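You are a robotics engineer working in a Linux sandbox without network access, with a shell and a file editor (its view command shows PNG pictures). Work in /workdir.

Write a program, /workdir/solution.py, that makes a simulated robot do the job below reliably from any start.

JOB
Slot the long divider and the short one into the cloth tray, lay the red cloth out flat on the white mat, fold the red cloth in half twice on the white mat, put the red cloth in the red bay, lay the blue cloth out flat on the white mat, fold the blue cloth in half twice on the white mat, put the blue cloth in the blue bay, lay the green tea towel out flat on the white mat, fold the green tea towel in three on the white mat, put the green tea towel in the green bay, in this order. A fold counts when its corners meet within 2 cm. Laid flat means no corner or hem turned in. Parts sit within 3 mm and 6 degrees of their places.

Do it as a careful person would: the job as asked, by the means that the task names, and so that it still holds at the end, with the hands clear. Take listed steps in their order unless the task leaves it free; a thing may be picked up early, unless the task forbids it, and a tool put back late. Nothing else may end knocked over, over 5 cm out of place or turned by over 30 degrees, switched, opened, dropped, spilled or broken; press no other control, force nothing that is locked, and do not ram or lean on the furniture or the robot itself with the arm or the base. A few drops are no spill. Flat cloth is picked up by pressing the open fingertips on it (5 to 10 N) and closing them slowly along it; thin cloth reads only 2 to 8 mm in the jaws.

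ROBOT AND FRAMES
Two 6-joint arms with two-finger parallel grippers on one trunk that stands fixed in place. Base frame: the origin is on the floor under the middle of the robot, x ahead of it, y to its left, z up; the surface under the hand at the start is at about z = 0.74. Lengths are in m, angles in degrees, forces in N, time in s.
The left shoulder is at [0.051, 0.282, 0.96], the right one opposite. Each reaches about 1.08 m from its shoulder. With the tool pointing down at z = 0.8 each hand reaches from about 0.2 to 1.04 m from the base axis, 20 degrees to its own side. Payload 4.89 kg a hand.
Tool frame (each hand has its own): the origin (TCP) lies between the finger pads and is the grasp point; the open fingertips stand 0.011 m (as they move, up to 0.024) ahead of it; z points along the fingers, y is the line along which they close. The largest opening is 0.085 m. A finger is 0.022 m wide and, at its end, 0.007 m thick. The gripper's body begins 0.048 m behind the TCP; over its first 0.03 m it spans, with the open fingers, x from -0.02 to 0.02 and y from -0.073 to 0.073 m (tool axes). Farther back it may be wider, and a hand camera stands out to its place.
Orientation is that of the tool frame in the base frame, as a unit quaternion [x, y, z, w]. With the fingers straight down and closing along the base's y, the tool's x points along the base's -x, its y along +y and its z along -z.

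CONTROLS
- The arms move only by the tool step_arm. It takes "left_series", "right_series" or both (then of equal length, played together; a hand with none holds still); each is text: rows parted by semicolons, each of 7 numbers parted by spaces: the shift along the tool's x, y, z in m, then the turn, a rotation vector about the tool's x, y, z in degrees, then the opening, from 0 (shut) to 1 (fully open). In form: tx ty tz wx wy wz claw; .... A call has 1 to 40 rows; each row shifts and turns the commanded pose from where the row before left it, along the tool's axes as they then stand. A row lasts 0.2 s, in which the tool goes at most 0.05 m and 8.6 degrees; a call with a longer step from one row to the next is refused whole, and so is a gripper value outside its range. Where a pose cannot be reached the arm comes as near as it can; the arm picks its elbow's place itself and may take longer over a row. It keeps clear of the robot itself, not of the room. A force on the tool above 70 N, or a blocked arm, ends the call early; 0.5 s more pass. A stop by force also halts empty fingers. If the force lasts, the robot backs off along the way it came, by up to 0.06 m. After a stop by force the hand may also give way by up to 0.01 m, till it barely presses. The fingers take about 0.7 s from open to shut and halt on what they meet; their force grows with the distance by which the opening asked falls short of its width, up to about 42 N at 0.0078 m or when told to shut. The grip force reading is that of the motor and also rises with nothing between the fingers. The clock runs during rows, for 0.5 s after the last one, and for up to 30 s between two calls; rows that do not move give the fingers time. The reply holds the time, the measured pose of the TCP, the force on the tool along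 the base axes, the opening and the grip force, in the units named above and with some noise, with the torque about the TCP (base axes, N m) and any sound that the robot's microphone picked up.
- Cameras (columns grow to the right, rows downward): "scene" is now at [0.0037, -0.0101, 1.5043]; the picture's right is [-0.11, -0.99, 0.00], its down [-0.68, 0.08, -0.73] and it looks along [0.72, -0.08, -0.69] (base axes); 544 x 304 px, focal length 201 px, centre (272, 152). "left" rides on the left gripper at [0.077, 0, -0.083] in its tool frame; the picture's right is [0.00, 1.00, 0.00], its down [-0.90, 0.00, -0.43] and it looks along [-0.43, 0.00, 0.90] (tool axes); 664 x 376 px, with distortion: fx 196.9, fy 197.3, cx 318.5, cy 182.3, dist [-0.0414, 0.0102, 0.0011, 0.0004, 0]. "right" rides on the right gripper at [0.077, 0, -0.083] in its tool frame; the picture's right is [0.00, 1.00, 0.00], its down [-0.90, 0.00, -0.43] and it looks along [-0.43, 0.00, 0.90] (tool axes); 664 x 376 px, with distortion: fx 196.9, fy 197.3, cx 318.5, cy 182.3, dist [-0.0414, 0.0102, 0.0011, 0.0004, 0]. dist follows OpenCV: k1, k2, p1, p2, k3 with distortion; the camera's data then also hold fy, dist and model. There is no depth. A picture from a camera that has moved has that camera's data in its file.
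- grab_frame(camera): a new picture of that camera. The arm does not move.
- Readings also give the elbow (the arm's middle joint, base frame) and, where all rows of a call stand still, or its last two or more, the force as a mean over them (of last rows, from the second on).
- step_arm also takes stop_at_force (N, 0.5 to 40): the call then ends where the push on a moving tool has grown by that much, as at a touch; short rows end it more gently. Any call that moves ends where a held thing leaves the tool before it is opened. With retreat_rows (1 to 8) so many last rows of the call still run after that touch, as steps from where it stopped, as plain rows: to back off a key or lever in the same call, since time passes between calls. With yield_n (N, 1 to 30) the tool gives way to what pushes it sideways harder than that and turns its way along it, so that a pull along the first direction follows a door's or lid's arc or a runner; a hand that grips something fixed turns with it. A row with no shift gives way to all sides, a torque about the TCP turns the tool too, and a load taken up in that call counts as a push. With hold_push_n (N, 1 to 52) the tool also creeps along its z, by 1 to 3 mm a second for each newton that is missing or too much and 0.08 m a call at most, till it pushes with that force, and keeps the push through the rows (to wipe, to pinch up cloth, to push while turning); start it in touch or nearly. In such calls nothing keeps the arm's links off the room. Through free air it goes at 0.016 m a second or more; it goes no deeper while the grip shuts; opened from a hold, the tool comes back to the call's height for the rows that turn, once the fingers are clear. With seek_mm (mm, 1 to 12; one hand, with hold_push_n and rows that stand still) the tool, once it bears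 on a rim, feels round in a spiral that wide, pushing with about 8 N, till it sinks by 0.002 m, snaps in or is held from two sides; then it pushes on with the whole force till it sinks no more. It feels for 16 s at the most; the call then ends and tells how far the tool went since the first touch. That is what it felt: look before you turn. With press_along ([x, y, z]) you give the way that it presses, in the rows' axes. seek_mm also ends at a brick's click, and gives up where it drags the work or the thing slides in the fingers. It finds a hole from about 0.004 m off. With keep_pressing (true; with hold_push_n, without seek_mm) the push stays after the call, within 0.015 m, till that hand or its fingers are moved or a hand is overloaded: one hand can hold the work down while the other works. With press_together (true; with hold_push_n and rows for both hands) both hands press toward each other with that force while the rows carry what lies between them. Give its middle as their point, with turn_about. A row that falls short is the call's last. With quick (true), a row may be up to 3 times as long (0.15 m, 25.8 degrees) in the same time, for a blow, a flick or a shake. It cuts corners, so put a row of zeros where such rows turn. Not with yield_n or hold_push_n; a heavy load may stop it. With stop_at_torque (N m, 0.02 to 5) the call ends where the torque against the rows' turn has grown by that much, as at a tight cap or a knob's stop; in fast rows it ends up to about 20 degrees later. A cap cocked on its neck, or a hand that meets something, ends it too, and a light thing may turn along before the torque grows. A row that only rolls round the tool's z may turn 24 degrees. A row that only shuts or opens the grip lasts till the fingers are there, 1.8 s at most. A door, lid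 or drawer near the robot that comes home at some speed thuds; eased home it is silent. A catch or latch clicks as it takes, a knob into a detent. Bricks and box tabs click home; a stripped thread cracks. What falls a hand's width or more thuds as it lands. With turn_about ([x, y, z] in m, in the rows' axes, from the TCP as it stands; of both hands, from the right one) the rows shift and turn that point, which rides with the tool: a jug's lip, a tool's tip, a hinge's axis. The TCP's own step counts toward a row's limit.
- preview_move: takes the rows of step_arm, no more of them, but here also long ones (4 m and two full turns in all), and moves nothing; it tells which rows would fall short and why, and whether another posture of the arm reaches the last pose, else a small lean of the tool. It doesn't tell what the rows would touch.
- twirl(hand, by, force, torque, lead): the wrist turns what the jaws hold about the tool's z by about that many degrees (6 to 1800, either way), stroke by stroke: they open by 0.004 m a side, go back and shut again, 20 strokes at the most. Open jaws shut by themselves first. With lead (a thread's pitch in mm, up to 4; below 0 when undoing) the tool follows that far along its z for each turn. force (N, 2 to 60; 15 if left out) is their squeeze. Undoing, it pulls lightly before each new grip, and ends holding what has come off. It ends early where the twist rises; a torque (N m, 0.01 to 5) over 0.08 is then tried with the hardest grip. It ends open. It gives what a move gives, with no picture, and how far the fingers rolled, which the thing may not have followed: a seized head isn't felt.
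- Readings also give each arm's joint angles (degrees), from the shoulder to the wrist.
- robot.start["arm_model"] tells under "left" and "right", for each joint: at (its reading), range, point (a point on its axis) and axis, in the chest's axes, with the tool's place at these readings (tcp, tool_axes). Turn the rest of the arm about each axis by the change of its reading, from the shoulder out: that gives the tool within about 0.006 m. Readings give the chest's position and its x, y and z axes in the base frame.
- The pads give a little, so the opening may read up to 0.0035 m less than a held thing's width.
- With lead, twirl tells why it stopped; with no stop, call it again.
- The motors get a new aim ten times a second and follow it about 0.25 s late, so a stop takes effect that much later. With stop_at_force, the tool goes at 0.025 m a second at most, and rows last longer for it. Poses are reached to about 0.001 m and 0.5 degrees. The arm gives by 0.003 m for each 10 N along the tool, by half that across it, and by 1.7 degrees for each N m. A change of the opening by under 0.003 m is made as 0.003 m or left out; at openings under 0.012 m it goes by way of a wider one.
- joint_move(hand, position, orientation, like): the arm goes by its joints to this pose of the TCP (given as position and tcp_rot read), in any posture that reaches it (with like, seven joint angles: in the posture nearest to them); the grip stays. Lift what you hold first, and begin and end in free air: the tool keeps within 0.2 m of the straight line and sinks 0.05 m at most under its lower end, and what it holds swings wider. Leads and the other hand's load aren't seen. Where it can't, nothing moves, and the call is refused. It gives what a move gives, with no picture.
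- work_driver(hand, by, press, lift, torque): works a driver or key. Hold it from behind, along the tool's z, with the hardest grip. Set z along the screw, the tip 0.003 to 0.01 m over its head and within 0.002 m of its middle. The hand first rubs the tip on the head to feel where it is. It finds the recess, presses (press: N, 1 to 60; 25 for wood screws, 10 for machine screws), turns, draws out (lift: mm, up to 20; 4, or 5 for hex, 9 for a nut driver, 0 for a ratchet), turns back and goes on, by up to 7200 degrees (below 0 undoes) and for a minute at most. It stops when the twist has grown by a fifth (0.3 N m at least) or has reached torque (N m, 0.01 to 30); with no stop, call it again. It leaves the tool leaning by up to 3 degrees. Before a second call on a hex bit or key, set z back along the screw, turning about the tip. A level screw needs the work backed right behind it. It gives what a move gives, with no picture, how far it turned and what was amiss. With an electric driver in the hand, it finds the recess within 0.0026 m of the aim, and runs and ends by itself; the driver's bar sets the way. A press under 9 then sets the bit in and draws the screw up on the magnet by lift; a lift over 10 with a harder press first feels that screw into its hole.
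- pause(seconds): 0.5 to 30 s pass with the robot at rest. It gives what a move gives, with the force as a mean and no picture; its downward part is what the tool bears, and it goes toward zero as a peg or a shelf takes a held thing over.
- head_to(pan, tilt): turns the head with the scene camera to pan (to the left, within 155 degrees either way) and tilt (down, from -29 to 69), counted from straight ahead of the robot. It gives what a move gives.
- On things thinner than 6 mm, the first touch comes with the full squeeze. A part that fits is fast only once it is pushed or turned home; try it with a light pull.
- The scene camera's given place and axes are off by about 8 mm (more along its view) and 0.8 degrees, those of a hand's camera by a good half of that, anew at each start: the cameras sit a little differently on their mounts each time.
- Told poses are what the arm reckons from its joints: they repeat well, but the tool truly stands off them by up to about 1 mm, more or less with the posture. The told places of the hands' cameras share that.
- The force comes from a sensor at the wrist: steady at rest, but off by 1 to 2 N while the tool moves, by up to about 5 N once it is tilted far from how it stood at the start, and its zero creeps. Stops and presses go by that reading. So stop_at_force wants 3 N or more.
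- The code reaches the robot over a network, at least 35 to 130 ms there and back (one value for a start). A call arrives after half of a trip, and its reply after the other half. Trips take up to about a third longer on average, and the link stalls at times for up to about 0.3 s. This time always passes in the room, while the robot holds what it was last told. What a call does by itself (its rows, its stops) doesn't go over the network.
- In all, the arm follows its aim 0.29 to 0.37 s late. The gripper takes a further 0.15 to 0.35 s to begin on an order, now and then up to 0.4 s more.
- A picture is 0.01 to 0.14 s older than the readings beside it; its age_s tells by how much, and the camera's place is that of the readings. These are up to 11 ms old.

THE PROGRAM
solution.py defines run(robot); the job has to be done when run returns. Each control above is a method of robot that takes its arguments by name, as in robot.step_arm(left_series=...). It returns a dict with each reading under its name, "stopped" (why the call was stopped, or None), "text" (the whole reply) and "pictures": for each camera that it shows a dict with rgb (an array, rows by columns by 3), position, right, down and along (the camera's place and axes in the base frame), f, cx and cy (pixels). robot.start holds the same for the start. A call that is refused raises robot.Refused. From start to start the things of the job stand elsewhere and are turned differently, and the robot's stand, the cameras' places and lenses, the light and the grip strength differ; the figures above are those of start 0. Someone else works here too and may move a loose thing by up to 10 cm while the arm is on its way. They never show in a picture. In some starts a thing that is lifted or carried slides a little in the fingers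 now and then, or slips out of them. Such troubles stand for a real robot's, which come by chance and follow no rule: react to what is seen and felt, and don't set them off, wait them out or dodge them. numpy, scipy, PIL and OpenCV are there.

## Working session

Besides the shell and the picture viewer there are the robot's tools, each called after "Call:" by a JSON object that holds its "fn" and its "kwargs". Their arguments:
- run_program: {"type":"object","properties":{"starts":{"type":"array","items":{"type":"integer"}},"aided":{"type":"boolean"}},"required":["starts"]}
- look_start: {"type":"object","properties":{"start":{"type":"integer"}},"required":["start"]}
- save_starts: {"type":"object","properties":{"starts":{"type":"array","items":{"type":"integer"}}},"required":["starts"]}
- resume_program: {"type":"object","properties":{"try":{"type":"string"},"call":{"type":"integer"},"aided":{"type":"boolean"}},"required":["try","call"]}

Start 0 reads:
clock: 0.0
left_position: [0.6675, 0.2465, 1.0654]
left_tcp_rot: [0.0, 1.0, 0.0, 0.0]
left_force: [0.0, 0.0, 0.0]
left_ft_torque: [0.0, 0.0, 0.0]
left_opening: 0.0851
left_grasp_force: 0.1
left_joint angles: [3.7, 17.8, 0.0, 80.6, 98.4, 90.0, 3.7]
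left_elbow: [0.1889, 0.4051, 1.365]
right_position: [0.5741, -0.2066, 1.0502]
right_tcp_rot: [-0.001, 1.0, 0.0, 0.0]
right_force: [0.0, 0.0, 0.0]
right_ft_torque: [0.0, 0.0, 0.0]
right_opening: 0.0851
right_grasp_force: 0.0
right_joint angles: [8.6, 7.9, 0.0, 95.2, 103.1, 90.0, 8.6]
right_elbow: [0.1171, -0.404, 1.3808]
chest position: [-0.0, -0.0001, 0.96]
chest axes: [[1.0, 0.0, 0.0], [0.0, 1.0, 0.0], [0.0, 0.0, 1.0]]
head pan, tilt: [-6.4, 43.3]
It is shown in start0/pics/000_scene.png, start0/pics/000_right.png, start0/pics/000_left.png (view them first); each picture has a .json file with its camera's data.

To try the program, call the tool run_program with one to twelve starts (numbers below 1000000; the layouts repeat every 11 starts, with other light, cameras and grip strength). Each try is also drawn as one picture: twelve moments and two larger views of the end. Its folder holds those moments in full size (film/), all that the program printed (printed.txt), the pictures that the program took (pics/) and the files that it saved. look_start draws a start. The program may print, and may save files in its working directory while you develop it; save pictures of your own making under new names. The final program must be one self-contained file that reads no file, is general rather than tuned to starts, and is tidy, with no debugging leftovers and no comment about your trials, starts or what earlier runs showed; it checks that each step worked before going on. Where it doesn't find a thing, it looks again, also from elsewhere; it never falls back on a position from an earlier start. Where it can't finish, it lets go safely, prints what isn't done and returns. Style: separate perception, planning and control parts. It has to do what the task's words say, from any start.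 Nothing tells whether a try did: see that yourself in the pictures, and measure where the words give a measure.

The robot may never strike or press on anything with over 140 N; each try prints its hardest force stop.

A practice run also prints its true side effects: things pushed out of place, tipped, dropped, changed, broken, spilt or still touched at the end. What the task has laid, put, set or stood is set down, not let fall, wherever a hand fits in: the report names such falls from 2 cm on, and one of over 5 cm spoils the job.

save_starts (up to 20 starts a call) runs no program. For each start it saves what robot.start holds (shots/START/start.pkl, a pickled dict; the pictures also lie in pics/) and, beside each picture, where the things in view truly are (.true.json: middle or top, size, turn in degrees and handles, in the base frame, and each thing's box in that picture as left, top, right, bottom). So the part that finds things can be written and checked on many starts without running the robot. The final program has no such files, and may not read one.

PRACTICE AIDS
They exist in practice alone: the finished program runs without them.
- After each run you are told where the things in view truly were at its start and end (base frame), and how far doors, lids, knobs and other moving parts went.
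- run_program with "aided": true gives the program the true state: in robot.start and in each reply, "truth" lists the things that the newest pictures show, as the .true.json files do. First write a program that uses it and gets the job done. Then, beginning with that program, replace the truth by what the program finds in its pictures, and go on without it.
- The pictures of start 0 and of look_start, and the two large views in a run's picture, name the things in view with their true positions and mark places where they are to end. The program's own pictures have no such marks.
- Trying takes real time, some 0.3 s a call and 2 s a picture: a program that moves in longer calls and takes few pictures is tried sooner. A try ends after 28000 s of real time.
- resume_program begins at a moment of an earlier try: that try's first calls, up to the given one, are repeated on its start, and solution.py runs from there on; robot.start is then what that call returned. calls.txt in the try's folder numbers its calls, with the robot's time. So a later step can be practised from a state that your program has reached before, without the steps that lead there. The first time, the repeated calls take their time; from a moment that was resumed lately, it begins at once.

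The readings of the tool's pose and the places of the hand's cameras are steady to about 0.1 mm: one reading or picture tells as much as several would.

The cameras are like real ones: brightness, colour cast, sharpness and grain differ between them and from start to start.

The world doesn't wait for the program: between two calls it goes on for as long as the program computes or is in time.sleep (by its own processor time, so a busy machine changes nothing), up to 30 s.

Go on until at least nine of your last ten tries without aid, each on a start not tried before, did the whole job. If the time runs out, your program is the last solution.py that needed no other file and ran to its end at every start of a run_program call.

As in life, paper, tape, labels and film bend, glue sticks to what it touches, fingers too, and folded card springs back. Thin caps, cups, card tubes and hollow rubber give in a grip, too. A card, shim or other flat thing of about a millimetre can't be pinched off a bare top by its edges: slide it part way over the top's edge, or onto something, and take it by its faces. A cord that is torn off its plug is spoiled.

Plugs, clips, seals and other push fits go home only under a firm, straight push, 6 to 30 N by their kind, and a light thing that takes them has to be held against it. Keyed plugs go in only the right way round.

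```bash
cd /workdir; ls -laR . | head -50; nproc; free -g; python3 -V; pip list 2>/dev/null | head -60
```

```text
.:
total 16
drwxr-xr-x  4 agent agent 4096 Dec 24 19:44 .
drwxr-xr-x 22 root  root  4096 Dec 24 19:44 ..
drwxr-xr-x  2 agent agent 4096 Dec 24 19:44 pics
drwxr-xr-x  3 agent agent 4096 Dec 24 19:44 start0

./pics:
total 8
drwxr-xr-x 2 agent agent 4096 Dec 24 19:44 .
drwxr-xr-x 4 agent agent 4096 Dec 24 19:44 ..

./start0:
total 12
drwxr-xr-x 3 agent agent 4096 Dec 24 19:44 .
drwxr-xr-x 4 agent agent 4096 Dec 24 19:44 ..
drwxr-xr-x 2 agent agent 4096 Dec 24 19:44 pics

./start0/pics:
total 860
drwxr-xr-x 2 agent agent   4096 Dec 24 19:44 .
drwxr-xr-x 3 agent agent   4096 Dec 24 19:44 ..
-rw-r--r-- 1 agent agent    274 Jan  1  1970 000_left.json
-rw-r--r-- 1 agent agent 298225 Jan  1  1970 000_left.png
-rw-r--r-- 1 agent agent    272 Jan  1  1970 000_right.json
-rw-r--r-- 1 agent agent 341468 Jan  1  1970 000_right.png
-rw-r--r-- 1 agent agent    199 Jan  1  1970 000_scene.json
-rw-r--r-- 1 agent agent 215841 Jan  1  1970 000_scene.png
2
               total        used        free      shared  buff/cache   available
Mem:               3           0           3           0           0           3
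Swap:              0           0           0
Python 3.13.15
```

View /workdir/start0/pics/000_scene.png

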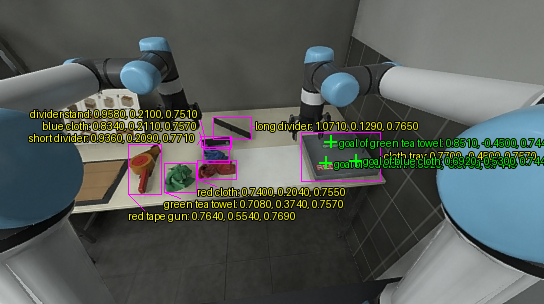

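View /workdir/start0/pics/000_right.png

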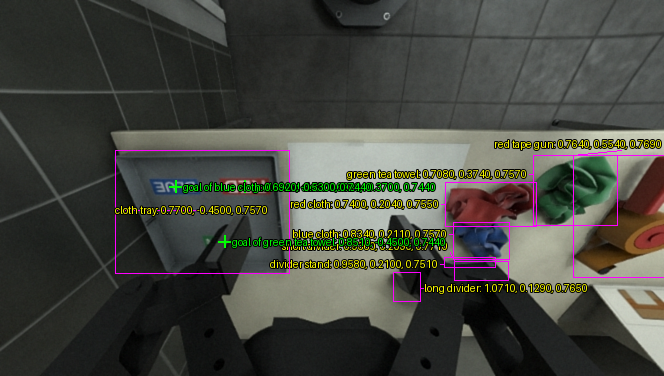

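View /workdir/start0/pics/000_left.png

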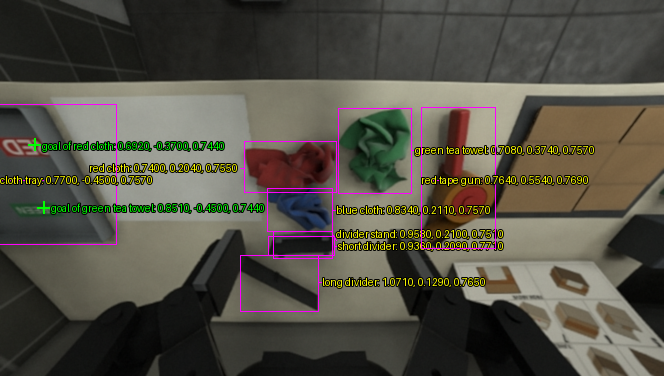

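Call:
{"fn": "save_starts", "kwargs": {"starts": [0,1,2,3,4,5,6,7,8,9,10]}}

```text
shots/0: start.pkl, pics/000_scene.true.json, pics/000_right.true.json, pics/000_left.true.json
shots/1: start.pkl, pics/000_scene.true.json, pics/000_right.true.json, pics/000_left.true.json
shots/2: start.pkl, pics/000_scene.true.json, pics/000_right.true.json, pics/000_left.true.json
shots/3: start.pkl, pics/000_scene.true.json, pics/000_right.true.json, pics/000_left.true.json
shots/4: start.pkl, pics/000_scene.true.json, pics/000_right.true.json, pics/000_left.true.json
shots/5: start.pkl, pics/000_scene.true.json, pics/000_right.true.json, pics/000_left.true.json
shots/6: start.pkl, pics/000_scene.true.json, pics/000_right.true.json, pics/000_left.true.json
shots/7: start.pkl, pics/000_scene.true.json, pics/000_right.true.json, pics/000_left.true.json
shots/8: start.pkl, pics/000_scene.true.json, pics/000_right.true.json, pics/000_left.true.json
shots/9: start.pkl, pics/000_scene.true.json, pics/000_right.true.json, pics/000_left.true.json
shots/10: start.pkl, pics/000_scene.true.json, pics/000_right.true.json, pics/000_left.true.json
```

```bash
cd /workdir; cat start0/pics/*.json; python3 -c "
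import numpy, scipy, cv2, PIL
print(numpy.__version__, scipy.__version__, cv2.__version__, PIL.__version__)
import pkgutil
print([m.name for m in pkgutil.iter_modules() if not m.name.startswith('_')])
"; which gcc g++ cc
```

```text
{"position": [0.5897, 0.2472, 1.1491], "right": [-0.0004, 1.0, 0.0011], "down": [0.9032, -0.0001, 0.4293], "along": [0.4293, 0.0012, -0.9032], "f": 196.9, "cx": 318.5, "cy": 182.3, "fy": 197.3, "dist": [-0.0414, 0.0102, 0.0011, 0.0004, 0], "model": "radial", "age_s": 0.034}{"position": [0.4974, -0.2058, 1.1325], "right": [-0.002, 1.0, 0.0012], "down": [0.9032, 0.0013, 0.4293], "along": [0.4293, 0.0019, -0.9032], "f": 196.9, "cx": 318.5, "cy": 182.3, "fy": 197.3, "dist": [-0.0414, 0.0102, 0.0011, 0.0004, 0], "model": "radial", "age_s": 0.04}{"position": [0.0037, -0.0101, 1.5043], "right": [-0.1122, -0.9937, 0.0], "down": [-0.6818, 0.077, -0.7275], "along": [0.7229, -0.0816, -0.6861], "f": 201.3, "cx": 272.0, "cy": 152.0, "age_s": 0.038}2.3.5 1.16.1 4.12.0 12.3.0
['cv2', 'robot_link', 'abc', 'antigravity', 'argparse', 'ast', 'asyncio', 'base64', 'bdb', 'bisect', 'bz2', 'cProfile', 'calendar', 'cmd', 'code', 'codecs', 'codeop', 'collections', 'colorsys', 'compileall', 'concurrent', 'configparser', 'contextlib', 'contextvars', 'copy', 'copyreg', 'csv', 'ctypes', 'curses', 'dataclasses', 'datetime', 'dbm', 'decimal', 'difflib', 'dis', 'doctest', 'email', 'encodings', 'ensurepip', 'enum', 'filecmp', 'fileinput', 'fnmatch', 'fractions', 'ftplib', 'functools', 'genericpath', 'getopt', 'getpass', 'gettext', 'glob', 'graphlib', 'gzip', 'hashlib', 'heapq', 'hmac', 'html', 'http', 'idlelib', 'imaplib', 'importlib', 'inspect', 'io', 'ipaddress', 'json', 'keyword', 'linecache', 'locale', 'logging', 'lzma', 'mailbox', 'mimetypes', 'modulefinder', 'multiprocessing',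 'netrc', 'ntpath', 'nturl2path', 'numbers', 'opcode', 'operator', 'optparse', 'os', 'pathlib', 'pdb', 'pickle', 'pickletools', 'pkgutil', 'platform', 'plistlib', 'poplib', 'posixpath', 'pprint', 'profile', 'pstats', 'pty', 'py_compile', 'pyclbr', 'pydoc', 'pydoc_data', 'queue', 'quopri', 'random', 're', 'reprlib', 'rlcompleter', 'runpy', 'sched', 'secrets', 'selectors', 'shelve', 'shlex', 'shutil', 'signal', 'site', 'smtplib', 'socket', 'socketserver', 'sqlite3', 'sre_compile', 'sre_constants', 'sre_parse', 'ssl', 'stat', 'statistics', 'string', 'stringprep', 'struct', 'subprocess', 'symtable', 'sysconfig', 'tabnanny', 'tarfile', 'tempfile', 'test', 'textwrap', 'this', 'threading', 'timeit', 'tkinter', 'token', 'tokenize', 'tomllib', 'trace', 'traceback', 'tracemalloc', 'tty', 'turtle', 'turtledemo', 'types', 'typing', 'unittest', 'urllib', 'uuid', 'venv', 'warnings', 'wave', 'weakref', 'webbrowser', 'wsgiref', 'xml', 'xmlrpc', 'zipapp', 'zipfile', 'zipimport', 'zoneinfo', 'array', 'binascii', 'cmath', 'fcntl', 'grp', 'math', 'mmap', 'pyexpat', 'readline', 'resource', 'select', 'syslog', 'termios', 'unicodedata', 'xxlimited', 'xxlimited_35', 'xxsubtype', 'zlib', 'OpenGL', 'PIL', 'absl', 'etils', 'fsspec', 'glfw', 'importlib_resources', 'mujoco', 'numpy', 'scipy', 'typing_extensions', 'zipp']which: no gcc in (/usr/local/sbin:/usr/local/bin:/usr/sbin:/usr/bin:/sbin:/bin)
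which: no g++ in (/usr/local/sbin:/usr/local/bin:/usr/sbin:/usr/bin:/sbin:/bin)
which: no cc in (/usr/local/sbin:/usr/local/bin:/usr/sbin:/usr/bin:/sbin:/bin)
```

```bash
cd /workdir; python3 -c "
import pickle, json
s=pickle.load(open('shots/0/start.pkl','rb'))
for k,v in s.items():
    if k=='pictures':
        for c,p in v.items(): print(c,{a:(b if a!='rgb' else b.shape) for a,b in p.items()})
    else: print(k,':',v)
print(open('shots/0/pics/000_left.true.json').read())
print(open('shots/0/pics/000_scene.true.json').read())
"; ls shots/0/pics
```

```text
stopped : None
text : clock: 0.0
left_position: [0.6675, 0.2465, 1.0654]
left_tcp_rot: [0.0, 1.0, 0.0, 0.0]
left_force: [0.0, 0.0, 0.0]
left_ft_torque: [0.0, 0.0, 0.0]
left_opening: 0.0851
left_grasp_force: 0.1
left_joint angles: [3.7, 17.8, 0.0, 80.6, 98.4, 90.0, 3.7]
left_elbow: [0.1889, 0.4051, 1.365]
right_position: [0.5741, -0.2066, 1.0502]
right_tcp_rot: [-0.001, 1.0, 0.0, 0.0]
right_force: [0.0, 0.0, 0.0]
right_ft_torque: [0.0, 0.0, 0.0]
right_opening: 0.0851
right_grasp_force: 0.0
right_joint angles: [8.6, 7.9, 0.0, 95.2, 103.1, 90.0, 8.6]
right_elbow: [0.1171, -0.404, 1.3808]
chest position: [-0.0, -0.0001, 0.96]
chest axes: [[1.0, 0.0, 0.0], [0.0, 1.0, 0.0], [0.0, 0.0, 1.0]]
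head pan, tilt: [-6.4, 43.3]
clock : 0.0
left_position : [0.6675, 0.2465, 1.0654]
left_tcp_rot : [0.0, 1.0, 0.0, 0.0]
left_force : [0.0, 0.0, 0.0]
left_ft_torque : [0.0, 0.0, 0.0]
left_opening : 0.0851
left_grasp_force : 0.1
left_joint angles : [3.7, 17.8, 0.0, 80.6, 98.4, 90.0, 3.7]
left_elbow : [0.1889, 0.4051, 1.365]
right_position : [0.5741, -0.2066, 1.0502]
right_tcp_rot : [-0.001, 1.0, 0.0, 0.0]
right_force : [0.0, 0.0, 0.0]
right_ft_torque : [0.0, 0.0, 0.0]
right_opening : 0.0851
right_grasp_force : 0.0
right_joint angles : [8.6, 7.9, 0.0, 95.2, 103.1, 90.0, 8.6]
right_elbow : [0.1171, -0.404, 1.3808]
chest position : [-0.0, -0.0001, 0.96]
chest axes : [[1.0, 0.0, 0.0], [0.0, 1.0, 0.0], [0.0, 0.0, 1.0]]
head pan, tilt : [-6.4, 43.3]
scene {'position': array([ 0.0037, -0.0101,  1.5043]), 'right': array([-0.1122, -0.9937,  0.    ]), 'down': array([-0.6818,  0.077 , -0.7275]), 'along': array([ 0.7229, -0.0816, -0.6861]), 'f': 201.3, 'cx': 272.0, 'cy': 152.0, 'age_s': 0.038, 'rgb': (304, 544, 3)}
right {'position': array([ 0.4974, -0.2058,  1.1325]), 'right': array([-0.002 ,  1.    ,  0.0012]), 'down': array([0.9032, 0.0013, 0.4293]), 'along': array([ 0.4293,  0.0019, -0.9032]), 'f': 196.9, 'cx': 318.5, 'cy': 182.3, 'fy': 197.3, 'dist': array([-0.0414,  0.0102,  0.0011,  0.0004,  0.    ]), 'model': 'radial', 'age_s': 0.04, 'rgb': (376, 664, 3)}
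left {'position': array([0.5897, 0.2472, 1.1491]), 'right': array([-4.0e-04,  1.0e+00,  1.1e-03]), 'down': array([ 9.032e-01, -1.000e-04,  4.293e-01]), 'along': array([ 0.4293,  0.0012, -0.9032]), 'f': 196.9, 'cx': 318.5, 'cy': 182.3, 'fy': 197.3, 'dist': array([-0.0414,  0.0102,  0.0011,  0.0004,  0.    ]), 'model': 'radial', 'age_s': 0.034, 'rgb': (376, 664, 3)}
arm_model : {'left': {'at': [3.72, 17.8, 0.0, 80.59, 98.36, 90.02, 3.69], 'range': [[-170.0, 170.0], [-95.0, 112.0], [0.0, 0.0], [2.0, 164.0], [-66.0, 273.0], [-170.0, 170.0], [-175.0, 175.0]], 'point': [[0.06, 0.42, 0.0], [0.0511, 0.2823, 0.0], [0.0511, 0.2823, 0.0], [0.1892, 0.4046, 0.4047], [0.5762, 0.3794, 0.3475], [0.5679, 0.2527, 0.3475], [0.6677, 0.2463, 0.2474]], 'axis': [[0.0, 0.0, -1.0], [0.0648, 0.9979, 0.0], [0.0, 0.0, 0.0], [0.0648, 0.9979, 0.0], [-0.0648, -0.9979, 0.0], [0.9979, -0.0648, -0.0005], [0.0004, -0.0004, 1.0]], 'slides': [False, False, False, False, False, False, False], 'tcp': [0.6676, 0.2463, 0.1054], 'tool_axes': [[-1.0, 0.0005, 0.0004], [0.0005, 1.0, 0.0004], [-0.0004, 0.0004, -1.0]]}, 'right': {'at': [8.63, 7.92, 0.0, 95.16, 103.05, 90.0, 8.55], 'range': [[-170.0, 170.0], [-95.0, 112.0], [0.0, 0.0], [2.0, 164.0], [-66.0, 273.0], [-170.0, 170.0], [-175.0, 175.0]], 'point': [[0.06, -0.42, 0.0], [0.0393, -0.2836, 0.0], [0.0393, -0.2836, 0.0], [0.1169, -0.4043, 0.4209], [0.4944, -0.347, 0.3322], [0.4753, -0.2215, 0.3322], [0.5741, -0.2065, 0.2322]], 'axis': [[0.0, 0.0, 1.0], [-0.15, 0.9887, 0.0], [0.0, 0.0, 0.0], [-0.15, 0.9887, 0.0], [0.15, -0.9887, 0.0], [-0.9887, -0.15, 0.0004], [-0.0004, 0.0, -1.0]], 'slides': [False, False, False, False, False, False, False], 'tcp': [0.5741, -0.2065, 0.0901], 'tool_axes': [[-1.0, -0.0013, 0.0004], [-0.0013, 1.0, 0.0], [-0.0004, 0.0, -1.0]]}}
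{"time_s": 0.0, "things": [{"name": "long divider", "centre": [1.071, 0.129, 0.765], "size": [0.314, 0.013, 0.05], "yaw": 50.0, "tilt": 0, "foot_top_z": [0.74, 0.79], "box": [240, 255, 318, 311]}, {"name": "short divider", "centre": [0.936, 0.209, 0.771], "size": [0.158, 0.003, 0.05], "yaw": -85.0, "tilt": 0, "foot_top_z": [0.746, 0.796], "box": [268, 236, 334, 255]}, {"name": "red cloth", "centre": [0.74, 0.204, 0.755], "corners": [[0.759, 0.272, 0.76], [0.693, 0.279, 0.742], [0.7, 0.096, 0.743], [0.773, 0.114, 0.76]], "top_z": 0.785, "own_corners": [[0.727, 0.285, 0.741], [0.707, 0.188, 0.753], [0.7, 0.096, 0.743], [0.718, 0.15, 0.743]], "lies_open": 0.27, "box": [244, 141, 336, 192]}, {"name": "white mat", "top": [0.74, -0.08, 0.742], "size": [0.38, 0.29], "yaw": -90.0}, {"name": "red bay", "top": [0.692, -0.37, 0.744], "size": [0.156, 0.159], "yaw": -90.0}, {"name": "blue cloth", "centre": [0.834, 0.211, 0.757], "corners": [[0.882, 0.284, 0.743], [0.793, 0.235, 0.741], [0.799, 0.135, 0.75], [0.906, 0.221, 0.748]], "top_z": 0.79, "own_corners": [[0.847, 0.188, 0.741], [0.799, 0.135, 0.75], [0.886, 0.243, 0.766], [0.883, 0.247, 0.741]], "lies_open": 0.18, "box": [267, 188, 332, 231]}, {"name": "blue bay", "top": [0.692, -0.53, 0.744], "size": [0.156, 0.159], "yaw": -90.0}, {"name": "green tea towel", "centre": [0.708, 0.374, 0.757], "corners": [[0.766, 0.448, 0.751], [0.619, 0.407, 0.748], [0.687, 0.29, 0.745], [0.802, 0.39, 0.744]], "top_z": 0.798, "own_corners": [[0.766, 0.448, 0.751], [0.744, 0.371, 0.741], [0.687, 0.29, 0.745], [0.659, 0.414, 0.741]], "lies_open": 0.21, "box": [338, 108, 411, 193]}, {"name": "green bay", "top": [0.851, -0.45, 0.744], "size": [0.316, 0.151], "yaw": -90.0}, {"name": "divider stand", "centre": [0.958, 0.21, 0.751], "size": [0.15, 0.07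, 0.022], "yaw": -85.0, "tilt": 0, "foot_top_z": [0.74, 0.762], "box": [273, 231, 332, 258]}, {"name": "cloth tray", "centre": [0.77, -0.45, 0.757], "size": [0.322, 0.32, 0.035], "yaw": -90.0, "tilt": 0, "foot_top_z": [0.74, 0.775], "box": [-29, 104, 116, 244]}, {"name": "red tape gun", "centre": [0.764, 0.554, 0.769], "size": [0.307, 0.125, 0.058], "yaw": 10.0, "tilt": 0, "foot_top_z": [0.74, 0.798], "handles": [[0.675, 0.521, 0.769]], "box": [421, 107, 495, 248]}]}
{"time_s": 0.0, "things": [{"name": "long divider", "centre": [1.071, 0.129, 0.765], "size": [0.314, 0.013, 0.05], "yaw": 50.0, "tilt": 0, "foot_top_z": [0.74, 0.79], "box": [213, 117, 251, 139]}, {"name": "short divider", "centre": [0.936, 0.209, 0.771], "size": [0.158, 0.003, 0.05], "yaw": -85.0, "tilt": 0, "foot_top_z": [0.746, 0.796], "box": [201, 136, 231, 147]}, {"name": "red cloth", "centre": [0.74, 0.204, 0.755], "corners": [[0.759, 0.272, 0.76], [0.693, 0.279, 0.742], [0.7, 0.096, 0.743], [0.773, 0.114, 0.76]], "top_z": 0.785, "own_corners": [[0.727, 0.285, 0.741], [0.707, 0.188, 0.753], [0.7, 0.096, 0.743], [0.718, 0.15, 0.743]], "lies_open": 0.27, "box": [197, 160, 236, 179]}, {"name": "white mat", "top": [0.74, -0.08, 0.742], "size": [0.38, 0.29], "yaw": -90.0}, {"name": "red bay", "top": [0.692, -0.37, 0.744], "size": [0.156, 0.159], "yaw": -90.0}, {"name": "blue cloth", "centre": [0.834, 0.211, 0.757], "corners": [[0.882, 0.284, 0.743], [0.793, 0.235, 0.741], [0.799, 0.135, 0.75], [0.906, 0.221, 0.748]], "top_z": 0.79, "own_corners": [[0.847, 0.188, 0.741], [0.799, 0.135, 0.75], [0.886, 0.243, 0.766], [0.883, 0.247, 0.741]], "lies_open": 0.18, "box": [203, 147, 229, 163]}, {"name": "blue bay", "top": [0.692, -0.53, 0.744], "size": [0.156, 0.159], "yaw": -90.0}, {"name": "green tea towel", "centre":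 [0.708, 0.374, 0.757], "corners": [[0.766, 0.448, 0.751], [0.619, 0.407, 0.748], [0.687, 0.29, 0.745], [0.802, 0.39, 0.744]], "top_z": 0.798, "own_corners": [[0.766, 0.448, 0.751], [0.744, 0.371, 0.741], [0.687, 0.29, 0.745], [0.659, 0.414, 0.741]], "lies_open": 0.21, "box": [164, 163, 196, 192]}, {"name": "green bay", "top": [0.851, -0.45, 0.744], "size": [0.316, 0.151], "yaw": -90.0}, {"name": "divider stand", "centre": [0.958, 0.21, 0.751], "size": [0.15, 0.07, 0.022], "yaw": -85.0, "tilt": 0, "foot_top_z": [0.74, 0.762], "box": [204, 136, 230, 149]}, {"name": "cloth tray", "centre": [0.77, -0.45, 0.757], "size": [0.322, 0.32, 0.035], "yaw": -90.0, "tilt": 0, "foot_top_z": [0.74, 0.775], "box": [301, 132, 380, 181]}, {"name": "red tape gun", "centre": [0.764, 0.554, 0.769], "size": [0.307, 0.125, 0.058], "yaw": 10.0, "tilt": 0, "foot_top_z": [0.74, 0.798], "handles": [[0.675, 0.521, 0.769]], "box": [128, 144, 161, 194]}]}
000_left.json
000_left.png
000_left.true.json
000_right.json
000_right.png
000_right.true.json
000_scene.json
000_scene.png
000_scene.true.json
```

```bash
cd /workdir; python3 -c "
import pickle, json
for i in range(11):
    seen={}
    for c in ['scene','left','right']:
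        d=json.load(open(f'shots/{i}/pics/000_{c}.true.json'))
        d=d if isinstance(d,list) else d.get('things',d)
        for t in d:
            seen[t['name']]={k:v for k,v in t.items() if k not in('name','box')}
    s=pickle.load(open(f'shots/{i}/start.pkl','rb'))
    print('==',i,s['left_position'],s['right_position'],s.get('head pan, tilt'))
    for k,v in seen.items(): print('  ',k,v)
"
```

```text
== 0 [0.6675, 0.2465, 1.0654] [0.5741, -0.2066, 1.0502] [-6.4, 43.3]
   long divider {'centre': [1.071, 0.129, 0.765], 'size': [0.314, 0.013, 0.05], 'yaw': 50.0, 'tilt': 0, 'foot_top_z': [0.74, 0.79]}
   short divider {'centre': [0.936, 0.209, 0.771], 'size': [0.158, 0.003, 0.05], 'yaw': -85.0, 'tilt': 0, 'foot_top_z': [0.746, 0.796]}
   red cloth {'centre': [0.74, 0.204, 0.755], 'corners': [[0.759, 0.272, 0.76], [0.693, 0.279, 0.742], [0.7, 0.096, 0.743], [0.773, 0.114, 0.76]], 'top_z': 0.785, 'own_corners': [[0.727, 0.285, 0.741], [0.707, 0.188, 0.753], [0.7, 0.096, 0.743], [0.718, 0.15, 0.743]], 'lies_open': 0.27}
   white mat {'top': [0.74, -0.08, 0.742], 'size': [0.38, 0.29], 'yaw': -90.0}
   red bay {'top': [0.692, -0.37, 0.744], 'size': [0.156, 0.159], 'yaw': -90.0}
   blue cloth {'centre': [0.834, 0.211, 0.757], 'corners': [[0.882, 0.284, 0.743], [0.793, 0.235, 0.741], [0.799, 0.135, 0.75], [0.906, 0.221, 0.748]], 'top_z': 0.79, 'own_corners': [[0.847, 0.188, 0.741], [0.799, 0.135, 0.75], [0.886, 0.243, 0.766], [0.883, 0.247, 0.741]], 'lies_open': 0.18}
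   blue bay {'top': [0.692, -0.53, 0.744], 'size': [0.156, 0.159], 'yaw': -90.0}
   green tea towel {'centre': [0.708, 0.374, 0.757], 'corners': [[0.766, 0.448, 0.751], [0.619, 0.407, 0.748], [0.687, 0.29, 0.745], [0.802, 0.39, 0.744]], 'top_z': 0.798, 'own_corners': [[0.766, 0.448, 0.751], [0.744, 0.371, 0.741], [0.687, 0.29, 0.745], [0.659, 0.414, 0.741]], 'lies_open': 0.21}
   green bay {'top': [0.851, -0.45, 0.744], 'size': [0.316, 0.151], 'yaw': -90.0}
   divider stand {'centre': [0.958, 0.21, 0.751], 'size': [0.15, 0.07, 0.022], 'yaw': -85.0, 'tilt': 0, 'foot_top_z': [0.74, 0.762]}
   cloth tray {'centre': [0.77, -0.45, 0.757], 'size': [0.322, 0.32, 0.035], 'yaw': -90.0, 'tilt': 0, 'foot_top_z': [0.74, 0.775]}
   red tape gun {'centre': [0.764, 0.554, 0.769], 'size': [0.307, 0.125, 0.058], 'yaw': 10.0, 'tilt': 0, 'foot_top_z': [0.74, 0.798], 'handles': [[0.675, 0.521, 0.769]]}
== 1 [0.6712, 0.2277, 0.9949] [0.5235, -0.1993, 1.0665] [-8.5, 46.2]
   long divider {'centre': [1.021, 0.113, 0.771], 'size': [0.314, 0.013, 0.05], 'yaw': -82.0, 'tilt': 0, 'foot_top_z': [0.746, 0.796]}
   short divider {'centre': [0.978, 0.106, 0.771], 'size': [0.158, 0.003, 0.05], 'yaw': -82.0, 'tilt': 0, 'foot_top_z': [0.746, 0.796]}
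   red cloth {'centre': [0.719, 0.118, 0.759], 'corners': [[0.761, 0.165, 0.765], [0.663, 0.203, 0.749], [0.679, 0.032, 0.743], [0.76, 0.078, 0.76]], 'top_z': 0.809, 'own_corners': [[0.671, 0.212, 0.747], [0.681, 0.101, 0.744], [0.679, 0.032, 0.743], [0.71, 0.114, 0.79]], 'lies_open': 0.24}
   white mat {'top': [0.74, -0.13, 0.742], 'size': [0.38, 0.29], 'yaw': -90.0}
   red bay {'top': [0.692, -0.42, 0.744], 'size': [0.156, 0.159], 'yaw': -90.0}
   blue cloth {'centre': [0.812, 0.142, 0.76], 'corners': [[0.82, 0.241, 0.741], [0.743, 0.183, 0.745], [0.782, 0.069, 0.741], [0.877, 0.164, 0.758]], 'top_z': 0.797, 'own_corners': [[0.848, 0.126, 0.741], [0.782, 0.069, 0.741], [0.808, 0.177, 0.77], [0.82, 0.241, 0.741]], 'lies_open': 0.23}
   blue bay {'top': [0.692, -0.58, 0.744], 'size': [0.156, 0.159], 'yaw': -90.0}
   green tea towel {'centre': [0.673, 0.311, 0.755], 'corners': [[0.715, 0.423, 0.741], [0.547, 0.294, 0.755], [0.7, 0.207, 0.747], [0.764, 0.37, 0.741]], 'top_z': 0.785, 'own_corners': [[0.715, 0.423, 0.741], [0.723, 0.301, 0.741], [0.711, 0.246, 0.741], [0.576, 0.334, 0.741]], 'lies_open': 0.32}
   green bay {'top': [0.851, -0.5, 0.744], 'size': [0.316, 0.151], 'yaw': -90.0}
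   red tape gun {'centre': [0.764, 0.504, 0.769], 'size': [0.307, 0.125, 0.058], 'yaw': 10.0, 'tilt': 0, 'foot_top_z': [0.74, 0.798], 'handles': [[0.675, 0.471, 0.769]]}
   divider stand {'centre': [0.999, 0.11, 0.751], 'size': [0.15, 0.07, 0.022], 'yaw': -82.0, 'tilt': 0, 'foot_top_z': [0.74, 0.762]}
== 2 [0.6816, 0.1825, 0.9824] [0.5277, -0.3299, 1.0459] [-7.9, 43.9]
   long divider {'centre': [1.031, 0.042, 0.771], 'size': [0.314, 0.013, 0.05], 'yaw': -63.0, 'tilt': 0, 'foot_top_z': [0.746, 0.796]}
   short divider {'centre': [0.992, 0.022, 0.771], 'size': [0.158, 0.003, 0.05], 'yaw': -63.0, 'tilt': 0, 'foot_top_z': [0.746, 0.796]}
   red cloth {'centre': [0.696, 0.089, 0.758], 'corners': [[0.67, 0.177, 0.741], [0.633, 0.15, 0.744], [0.694, -0.021, 0.754], [0.787, 0.037, 0.753]], 'top_z': 0.796, 'own_corners': [[0.679, 0.156, 0.741], [0.662, 0.058, 0.741], [0.71, -0.012, 0.743], [0.782, 0.037, 0.743]], 'lies_open': 0.29}
   white mat {'top': [0.74, -0.18, 0.742], 'size': [0.38, 0.29], 'yaw': -90.0}
   red bay {'top': [0.692, -0.47, 0.744], 'size': [0.156, 0.159], 'yaw': -90.0}
   blue cloth {'centre': [0.811, 0.104, 0.759], 'corners': [[0.812, 0.191, 0.741], [0.747, 0.033, 0.741], [0.828, 0.029, 0.741], [0.911, 0.165, 0.741]], 'top_z': 0.81, 'own_corners': [[0.837, 0.093, 0.741], [0.747, 0.033, 0.741], [0.911, 0.165, 0.741], [0.812, 0.191, 0.741]], 'lies_open': 0.33}
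   blue bay {'top': [0.692, -0.63, 0.744], 'size': [0.156, 0.159], 'yaw': -90.0}
   green tea towel {'centre': [0.708, 0.274, 0.757], 'corners': [[0.766, 0.348, 0.751], [0.619, 0.307, 0.748], [0.687, 0.19, 0.745], [0.802, 0.29, 0.744]], 'top_z': 0.798, 'own_corners': [[0.766, 0.348, 0.751], [0.744, 0.271, 0.741], [0.687, 0.19, 0.745], [0.659, 0.314, 0.741]], 'lies_open': 0.21}
   green bay {'top': [0.851, -0.55, 0.744], 'size': [0.316, 0.151], 'yaw': -90.0}
   red tape gun {'centre': [0.764, 0.454, 0.769], 'size': [0.307, 0.125, 0.058], 'yaw': 10.0, 'tilt': 0, 'foot_top_z': [0.74, 0.798], 'handles': [[0.675, 0.421, 0.769]]}
   divider stand {'centre': [1.011, 0.032, 0.751], 'size': [0.15, 0.07, 0.022], 'yaw': -63.0, 'tilt': 0, 'foot_top_z': [0.74, 0.762]}
   cloth tray {'centre': [0.77, -0.55, 0.757], 'size': [0.322, 0.32, 0.035], 'yaw': -90.0, 'tilt': 0, 'foot_top_z': [0.74, 0.775]}
== 3 [0.6405, 0.3532, 1.0058] [0.5176, -0.2162, 1.0382] [-6.6, 44.1]
   long divider {'centre': [1.009, 0.194, 0.771], 'size': [0.314, 0.013, 0.05], 'yaw': -65.0, 'tilt': 0, 'foot_top_z': [0.746, 0.796]}
   short divider {'centre': [0.969, 0.175, 0.771], 'size': [0.158, 0.003, 0.05], 'yaw': -65.0, 'tilt': 0, 'foot_top_z': [0.746, 0.796]}
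   red cloth {'centre': [0.712, 0.169, 0.758], 'corners': [[0.673, 0.261, 0.747], [0.662, 0.267, 0.748], [0.672, 0.078, 0.753], [0.795, 0.111, 0.752]], 'top_z': 0.794, 'own_corners': [[0.68, 0.255, 0.741], [0.686, 0.144, 0.749], [0.688, 0.086, 0.743], [0.794, 0.113, 0.741]], 'lies_open': 0.29}
   white mat {'top': [0.74, -0.08, 0.742], 'size': [0.38, 0.29], 'yaw': -90.0}
   red bay {'top': [0.692, -0.37, 0.744], 'size': [0.156, 0.159], 'yaw': -90.0}
   blue cloth {'centre': [0.818, 0.21, 0.755], 'corners': [[0.856, 0.324, 0.757], [0.765, 0.199, 0.768], [0.808, 0.119, 0.758], [0.891, 0.227, 0.746]], 'top_z': 0.786, 'own_corners': [[0.849, 0.194, 0.741], [0.799, 0.12, 0.764], [0.832, 0.149, 0.747], [0.861, 0.31, 0.741]], 'lies_open': 0.31}
   blue bay {'top': [0.692, -0.53, 0.744], 'size': [0.156, 0.159], 'yaw': -90.0}
   green tea towel {'centre': [0.708, 0.374, 0.757], 'corners': [[0.766, 0.448, 0.751], [0.619, 0.407, 0.748], [0.687, 0.29, 0.745], [0.802, 0.39, 0.744]], 'top_z': 0.798, 'own_corners': [[0.766, 0.448, 0.751], [0.744, 0.371, 0.741], [0.687, 0.29, 0.745], [0.659, 0.414, 0.741]], 'lies_open': 0.21}
   red tape gun {'centre': [0.764, 0.554, 0.769], 'size': [0.307, 0.125, 0.058], 'yaw': 10.0, 'tilt': 0, 'foot_top_z': [0.74, 0.798], 'handles': [[0.675, 0.521, 0.769]]}
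== 4 [0.7074, 0.3465, 0.9877] [0.546, -0.1277, 0.9959] [1.8, 43.9]
   long divider {'centre': [0.964, 0.29, 0.765], 'size': [0.314, 0.013, 0.05], 'yaw': -94.0, 'tilt': 0, 'foot_top_z': [0.74, 0.79]}
   short divider {'centre': [1.058, 0.19, 0.771], 'size': [0.158, 0.003, 0.05], 'yaw': -108.0, 'tilt': 0, 'foot_top_z': [0.746, 0.796]}
   red cloth {'centre': [0.724, 0.211, 0.756], 'corners': [[0.76, 0.265, 0.744], [0.643, 0.291, 0.752], [0.707, 0.13, 0.743], [0.803, 0.156, 0.765]], 'top_z': 0.786, 'own_corners': [[0.654, 0.31, 0.741], [0.669, 0.197, 0.744], [0.707, 0.13, 0.743], [0.776, 0.168, 0.741]], 'lies_open': 0.29}
   white mat {'top': [0.74, -0.03, 0.742], 'size': [0.38, 0.29], 'yaw': -90.0}
   red bay {'top': [0.692, -0.32, 0.744], 'size': [0.156, 0.159], 'yaw': -90.0}
   blue cloth {'centre': [0.834, 0.261, 0.757], 'corners': [[0.882, 0.334, 0.743], [0.793, 0.285, 0.741], [0.8, 0.185, 0.749], [0.906, 0.271, 0.748]], 'top_z': 0.79, 'own_corners': [[0.847, 0.238, 0.741], [0.8, 0.185, 0.749], [0.885, 0.293, 0.766], [0.883, 0.297, 0.741]], 'lies_open': 0.18}
   blue bay {'top': [0.692, -0.48, 0.744], 'size': [0.156, 0.159], 'yaw': -90.0}
   green tea towel {'centre': [0.668, 0.404, 0.755], 'corners': [[0.723, 0.518, 0.741], [0.55, 0.368, 0.742], [0.703, 0.302, 0.744], [0.76, 0.472, 0.744]], 'top_z': 0.787, 'own_corners': [[0.723, 0.518, 0.741], [0.706, 0.408, 0.741], [0.713, 0.331, 0.745], [0.593, 0.381, 0.741]], 'lies_open': 0.3}
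   green bay {'top': [0.851, -0.4, 0.744], 'size': [0.316, 0.151], 'yaw': -90.0}
   red tape gun {'centre': [0.764, 0.604, 0.769], 'size': [0.307, 0.125, 0.058], 'yaw': 10.0, 'tilt': 0, 'foot_top_z': [0.74, 0.798], 'handles': [[0.675, 0.571, 0.769]]}
   cloth tray {'centre': [0.77, -0.4, 0.757], 'size': [0.322, 0.32, 0.035], 'yaw': -90.0, 'tilt': 0, 'foot_top_z': [0.74, 0.775]}
== 5 [0.6525, 0.363, 0.9832] [0.6245, -0.264, 0.9943] [-2.6, 43.8]
   long divider {'centre': [0.984, 0.158, 0.771], 'size': [0.314, 0.013, 0.05], 'yaw': -92.0, 'tilt': 0, 'foot_top_z': [0.746, 0.796]}
   short divider {'centre': [0.94, 0.16, 0.771], 'size': [0.158, 0.003, 0.05], 'yaw': -92.0, 'tilt': 0, 'foot_top_z': [0.746, 0.796]}
   red cloth {'centre': [0.719, 0.172, 0.759], 'corners': [[0.639, 0.229, 0.741], [0.685, 0.099, 0.743], [0.731, 0.098, 0.749], [0.768, 0.218, 0.754]], 'top_z': 0.795, 'own_corners': [[0.639, 0.229, 0.741], [0.685, 0.151, 0.741], [0.685, 0.099, 0.743], [0.734, 0.131, 0.786]], 'lies_open': 0.2}
   white mat {'top': [0.74, -0.08, 0.742], 'size': [0.38, 0.29], 'yaw': -90.0}
   red bay {'top': [0.692, -0.37, 0.744], 'size': [0.156, 0.159], 'yaw': -90.0}
   blue cloth {'centre': [0.825, 0.197, 0.759], 'corners': [[0.847, 0.319, 0.751], [0.773, 0.196, 0.766], [0.816, 0.114, 0.758], [0.907, 0.226, 0.757]], 'top_z': 0.79, 'own_corners': [[0.859, 0.17, 0.741], [0.796, 0.126, 0.741], [0.876, 0.153, 0.771], [0.856, 0.305, 0.741]], 'lies_open': 0.31}
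   blue bay {'top': [0.692, -0.53, 0.744], 'size': [0.156, 0.159], 'yaw': -90.0}
   green tea towel {'centre': [0.745, 0.355, 0.757], 'corners': [[0.807, 0.461, 0.741], [0.623, 0.344, 0.751], [0.774, 0.249, 0.744], [0.834, 0.406, 0.743]], 'top_z': 0.794, 'own_corners': [[0.807, 0.461, 0.741], [0.788, 0.353, 0.741], [0.783, 0.287, 0.743], [0.66, 0.357, 0.741]], 'lies_open': 0.28}
   green bay {'top': [0.851, -0.45, 0.744], 'size': [0.316, 0.151], 'yaw': -90.0}
   red tape gun {'centre': [0.764, 0.554, 0.769], 'size': [0.307, 0.125, 0.058], 'yaw': 10.0, 'tilt': 0, 'foot_top_z': [0.74, 0.798], 'handles': [[0.675, 0.521, 0.769]]}
   cloth tray {'centre': [0.77, -0.45, 0.757], 'size': [0.322, 0.32, 0.035], 'yaw': -90.0, 'tilt': 0, 'foot_top_z': [0.74, 0.775]}
   divider stand {'centre': [0.962, 0.159, 0.751], 'size': [0.15, 0.07, 0.022], 'yaw': -92.0, 'tilt': 0, 'foot_top_z': [0.74, 0.762]}
== 6 [0.6418, 0.0818, 1.0111] [0.6557, -0.4596, 1.0593] [-9.7, 44.6]
   long divider {'centre': [1.056, -0.154, 0.765], 'size': [0.314, 0.013, 0.05], 'yaw': 84.0, 'tilt': 0, 'foot_top_z': [0.74, 0.79]}
   short divider {'centre': [0.937, 0.006, 0.771], 'size': [0.158, 0.003, 0.05], 'yaw': -97.0, 'tilt': 0, 'foot_top_z': [0.746, 0.796]}
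   red cloth {'centre': [0.71, -0.022, 0.757], 'corners': [[0.757, 0.025, 0.762], [0.656, 0.044, 0.741], [0.669, -0.131, 0.743], [0.779, -0.093, 0.743]], 'top_z': 0.795, 'own_corners': [[0.688, 0.043, 0.741], [0.663, -0.018, 0.741], [0.669, -0.131, 0.743], [0.793, -0.049, 0.747]], 'lies_open': 0.33}
   white mat {'top': [0.74, -0.28, 0.742], 'size': [0.38, 0.29], 'yaw': -90.0}
   red bay {'top': [0.692, -0.57, 0.744], 'size': [0.156, 0.159], 'yaw': -90.0}
   blue cloth {'centre': [0.834, 0.011, 0.757], 'corners': [[0.882, 0.084, 0.743], [0.793, 0.035, 0.741], [0.799, -0.065, 0.75], [0.906, 0.021, 0.748]], 'top_z': 0.79, 'own_corners': [[0.847, -0.012, 0.741], [0.799, -0.065, 0.75], [0.886, 0.043, 0.766], [0.883, 0.047, 0.741]], 'lies_open': 0.18}
   blue bay {'top': [0.692, -0.73, 0.744], 'size': [0.156, 0.159], 'yaw': -90.0}
   green tea towel {'centre': [0.674, 0.149, 0.757], 'corners': [[0.629, 0.213, 0.755], [0.552, 0.118, 0.755], [0.706, 0.041, 0.748], [0.762, 0.202, 0.742]], 'top_z': 0.793, 'own_corners': [[0.725, 0.248, 0.741], [0.712, 0.147, 0.741], [0.717, 0.071, 0.746], [0.559, 0.171, 0.739]], 'lies_open': 0.3}
   green bay {'top': [0.851, -0.65, 0.744], 'size': [0.316, 0.151], 'yaw': -90.0}
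   cloth tray {'centre': [0.77, -0.65, 0.757], 'size': [0.322, 0.32, 0.035], 'yaw': -90.0, 'tilt': 0, 'foot_top_z': [0.74, 0.775]}
   red tape gun {'centre': [0.764, 0.354, 0.769], 'size': [0.307, 0.125, 0.058], 'yaw': 10.0, 'tilt': 0, 'foot_top_z': [0.74, 0.798], 'handles': [[0.675, 0.321, 0.769]]}
   divider stand {'centre': [0.959, 0.004, 0.751], 'size': [0.15, 0.07, 0.022], 'yaw': -97.0, 'tilt': 0, 'foot_top_z': [0.74, 0.762]}
== 7 [0.5961, 0.2202, 1.0212] [0.6315, -0.1704, 1.0734] [-3.8, 42.6]
   long divider {'centre': [1.073, 0.195, 0.765], 'size': [0.314, 0.013, 0.05], 'yaw': 78.0, 'tilt': 0, 'foot_top_z': [0.74, 0.79]}
   short divider {'centre': [0.93, 0.202, 0.771], 'size': [0.158, 0.003, 0.05], 'yaw': -92.0, 'tilt': 0, 'foot_top_z': [0.746, 0.796]}
   red cloth {'centre': [0.732, 0.199, 0.759], 'corners': [[0.698, 0.301, 0.741], [0.68, 0.287, 0.745], [0.708, 0.09, 0.743], [0.742, 0.098, 0.749]], 'top_z': 0.795, 'own_corners': [[0.698, 0.301, 0.741], [0.682, 0.187, 0.745], [0.708, 0.09, 0.743], [0.753, 0.208, 0.795]], 'lies_open': 0.26}
   white mat {'top': [0.74, -0.08, 0.742], 'size': [0.38, 0.29], 'yaw': -90.0}
   red bay {'top': [0.692, -0.37, 0.744], 'size': [0.156, 0.159], 'yaw': -90.0}
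   blue cloth {'centre': [0.834, 0.211, 0.757], 'corners': [[0.882, 0.284, 0.743], [0.793, 0.235, 0.741], [0.799, 0.135, 0.75], [0.906, 0.221, 0.748]], 'top_z': 0.79, 'own_corners': [[0.847, 0.188, 0.741], [0.799, 0.135, 0.75], [0.885, 0.243, 0.766], [0.883, 0.247, 0.741]], 'lies_open': 0.18}
   blue bay {'top': [0.692, -0.53, 0.744], 'size': [0.156, 0.159], 'yaw': -90.0}
   green tea towel {'centre': [0.708, 0.374, 0.757], 'corners': [[0.766, 0.448, 0.751], [0.619, 0.407, 0.748], [0.676, 0.296, 0.742], [0.802, 0.39, 0.744]], 'top_z': 0.798, 'own_corners': [[0.766, 0.448, 0.751], [0.744, 0.371, 0.741], [0.686, 0.29, 0.748], [0.659, 0.414, 0.741]], 'lies_open': 0.21}
   green bay {'top': [0.851, -0.45, 0.744], 'size': [0.316, 0.151], 'yaw': -90.0}
== 8 [0.5319, 0.2737, 0.9953] [0.5315, -0.1794, 1.0753] [2.7, 43.8]
   long divider {'centre': [1.109, 0.263, 0.765], 'size': [0.314, 0.013, 0.05], 'yaw': -86.0, 'tilt': 0, 'foot_top_z': [0.74, 0.79]}
   short divider {'centre': [0.933, 0.28, 0.771], 'size': [0.158, 0.003, 0.05], 'yaw': -90.0, 'tilt': 0, 'foot_top_z': [0.746, 0.796]}
   red cloth {'centre': [0.724, 0.215, 0.757], 'corners': [[0.704, 0.324, 0.747], [0.672, 0.288, 0.744], [0.695, 0.102, 0.743], [0.77, 0.138, 0.753]], 'top_z': 0.791, 'own_corners': [[0.718, 0.293, 0.741], [0.666, 0.246, 0.746], [0.695, 0.102, 0.743], [0.747, 0.192, 0.786]], 'lies_open': 0.32}
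   white mat {'top': [0.74, -0.03, 0.742], 'size': [0.38, 0.29], 'yaw': -90.0}
   red bay {'top': [0.692, -0.32, 0.744], 'size': [0.156, 0.159], 'yaw': -90.0}
   blue cloth {'centre': [0.834, 0.261, 0.757], 'corners': [[0.882, 0.334, 0.743], [0.793, 0.285, 0.741], [0.799, 0.185, 0.75], [0.906, 0.271, 0.748]], 'top_z': 0.79, 'own_corners': [[0.847, 0.238, 0.741], [0.799, 0.185, 0.75], [0.886, 0.293, 0.766], [0.883, 0.297, 0.741]], 'lies_open': 0.18}
   blue bay {'top': [0.692, -0.48, 0.744], 'size': [0.156, 0.159], 'yaw': -90.0}
   green tea towel {'centre': [0.651, 0.398, 0.754], 'corners': [[0.577, 0.474, 0.749], [0.55, 0.363, 0.754], [0.679, 0.295, 0.751], [0.741, 0.456, 0.743]], 'top_z': 0.786, 'own_corners': [[0.726, 0.495, 0.741], [0.696, 0.396, 0.741], [0.686, 0.339, 0.741], [0.591, 0.402, 0.741]], 'lies_open': 0.31}
   green bay {'top': [0.851, -0.4, 0.744], 'size': [0.316, 0.151], 'yaw': -90.0}
== 9 [0.5954, 0.0459, 0.9921] [0.4553, -0.4703, 1.0509] [-21.8, 43.5]
   long divider {'centre': [0.978, -0.108, 0.771], 'size': [0.314, 0.013, 0.05], 'yaw': -81.0, 'tilt': 0, 'foot_top_z': [0.746, 0.796]}
   short divider {'centre': [0.935, -0.114, 0.771], 'size': [0.158, 0.003, 0.05], 'yaw': -81.0, 'tilt': 0, 'foot_top_z': [0.746, 0.796]}
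   red cloth {'centre': [0.714, -0.136, 0.758], 'corners': [[0.672, -0.053, 0.743], [0.642, -0.228, 0.745], [0.777, -0.212, 0.746], [0.757, -0.086, 0.76]], 'top_z': 0.798, 'own_corners': [[0.706, -0.046, 0.741], [0.668, -0.136, 0.743], [0.642, -0.228, 0.745], [0.762, -0.203, 0.755]], 'lies_open': 0.32}
   white mat {'top': [0.74, -0.38, 0.742], 'size': [0.38, 0.29], 'yaw': -90.0}
   red bay {'top': [0.692, -0.67, 0.744], 'size': [0.156, 0.159], 'yaw': -90.0}
   blue cloth {'centre': [0.808, -0.114, 0.756], 'corners': [[0.862, -0.026, 0.746], [0.813, 0.007, 0.746], [0.772, -0.189, 0.741], [0.868, -0.154, 0.746]], 'top_z': 0.782, 'own_corners': [[0.84, -0.118, 0.742], [0.772, -0.189, 0.741], [0.868, -0.154, 0.746], [0.822, 0.001, 0.741]], 'lies_open': 0.29}
   blue bay {'top': [0.692, -0.83, 0.744], 'size': [0.156, 0.159], 'yaw': -90.0}
   green tea towel {'centre': [0.708, 0.074, 0.757], 'corners': [[0.766, 0.148, 0.751], [0.619, 0.107, 0.748], [0.687, -0.01, 0.745], [0.802, 0.09, 0.744]], 'top_z': 0.798, 'own_corners': [[0.766, 0.148, 0.751], [0.744, 0.071, 0.741], [0.687, -0.01, 0.745], [0.659, 0.114, 0.741]], 'lies_open': 0.21}
   green bay {'top': [0.851, -0.75, 0.744], 'size': [0.316, 0.151], 'yaw': -90.0}
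   red tape gun {'centre': [0.764, 0.254, 0.769], 'size': [0.307, 0.125, 0.058], 'yaw': 10.0, 'tilt': 0, 'foot_top_z': [0.74, 0.798], 'handles': [[0.675, 0.221, 0.769]]}
== 10 [0.6101, 0.248, 1.0794] [0.5356, -0.165, 1.0232] [-7.6, 44.4]
   long divider {'centre': [1.098, 0.28, 0.765], 'size': [0.314, 0.013, 0.05], 'yaw': -104.0, 'tilt': 0, 'foot_top_z': [0.74, 0.79]}
   short divider {'centre': [0.93, 0.21, 0.771], 'size': [0.158, 0.003, 0.05], 'yaw': -93.0, 'tilt': 0, 'foot_top_z': [0.746, 0.796]}
   red cloth {'centre': [0.737, 0.203, 0.758], 'corners': [[0.754, 0.269, 0.761], [0.681, 0.286, 0.748], [0.731, 0.088, 0.743], [0.774, 0.106, 0.745]], 'top_z': 0.798, 'own_corners': [[0.707, 0.264, 0.741], [0.702, 0.155, 0.751], [0.731, 0.088, 0.743], [0.716, 0.186, 0.781]], 'lies_open': 0.25}
   white mat {'top': [0.74, -0.08, 0.742], 'size': [0.38, 0.29], 'yaw': -90.0}
   red bay {'top': [0.692, -0.37, 0.744], 'size': [0.156, 0.159], 'yaw': -90.0}
   blue cloth {'centre': [0.834, 0.211, 0.757], 'corners': [[0.882, 0.284, 0.743], [0.793, 0.235, 0.741], [0.799, 0.135, 0.75], [0.906, 0.221, 0.748]], 'top_z': 0.79, 'own_corners': [[0.847, 0.188, 0.741], [0.799, 0.135, 0.75], [0.886, 0.243, 0.766], [0.883, 0.247, 0.741]], 'lies_open': 0.18}
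   blue bay {'top': [0.692, -0.53, 0.744], 'size': [0.156, 0.159], 'yaw': -90.0}
   green tea towel {'centre': [0.708, 0.374, 0.757], 'corners': [[0.766, 0.448, 0.751], [0.619, 0.407, 0.748], [0.687, 0.29, 0.745], [0.802, 0.39, 0.744]], 'top_z': 0.798, 'own_corners': [[0.766, 0.448, 0.751], [0.744, 0.371, 0.741], [0.687, 0.29, 0.745], [0.659, 0.414, 0.741]], 'lies_open': 0.21}
   green bay {'top': [0.851, -0.45, 0.744], 'size': [0.316, 0.151], 'yaw': -90.0}
```

```bash
cd /workdir; mkdir -p v; python3 -c "
import cv2, numpy as np
for c in ['left','right','scene']:
    ims=[cv2.imread(f'shots/{i}/pics/000_{c}.png') for i in range(11)]
    ims.append(ims[0]*0)
    cv2.imwrite(f'v/all_{c}.png',np.vstack([np.hstack(ims[r*3:r*3+3]) for r in range(4)]))
"
```

```text
(no output)
```

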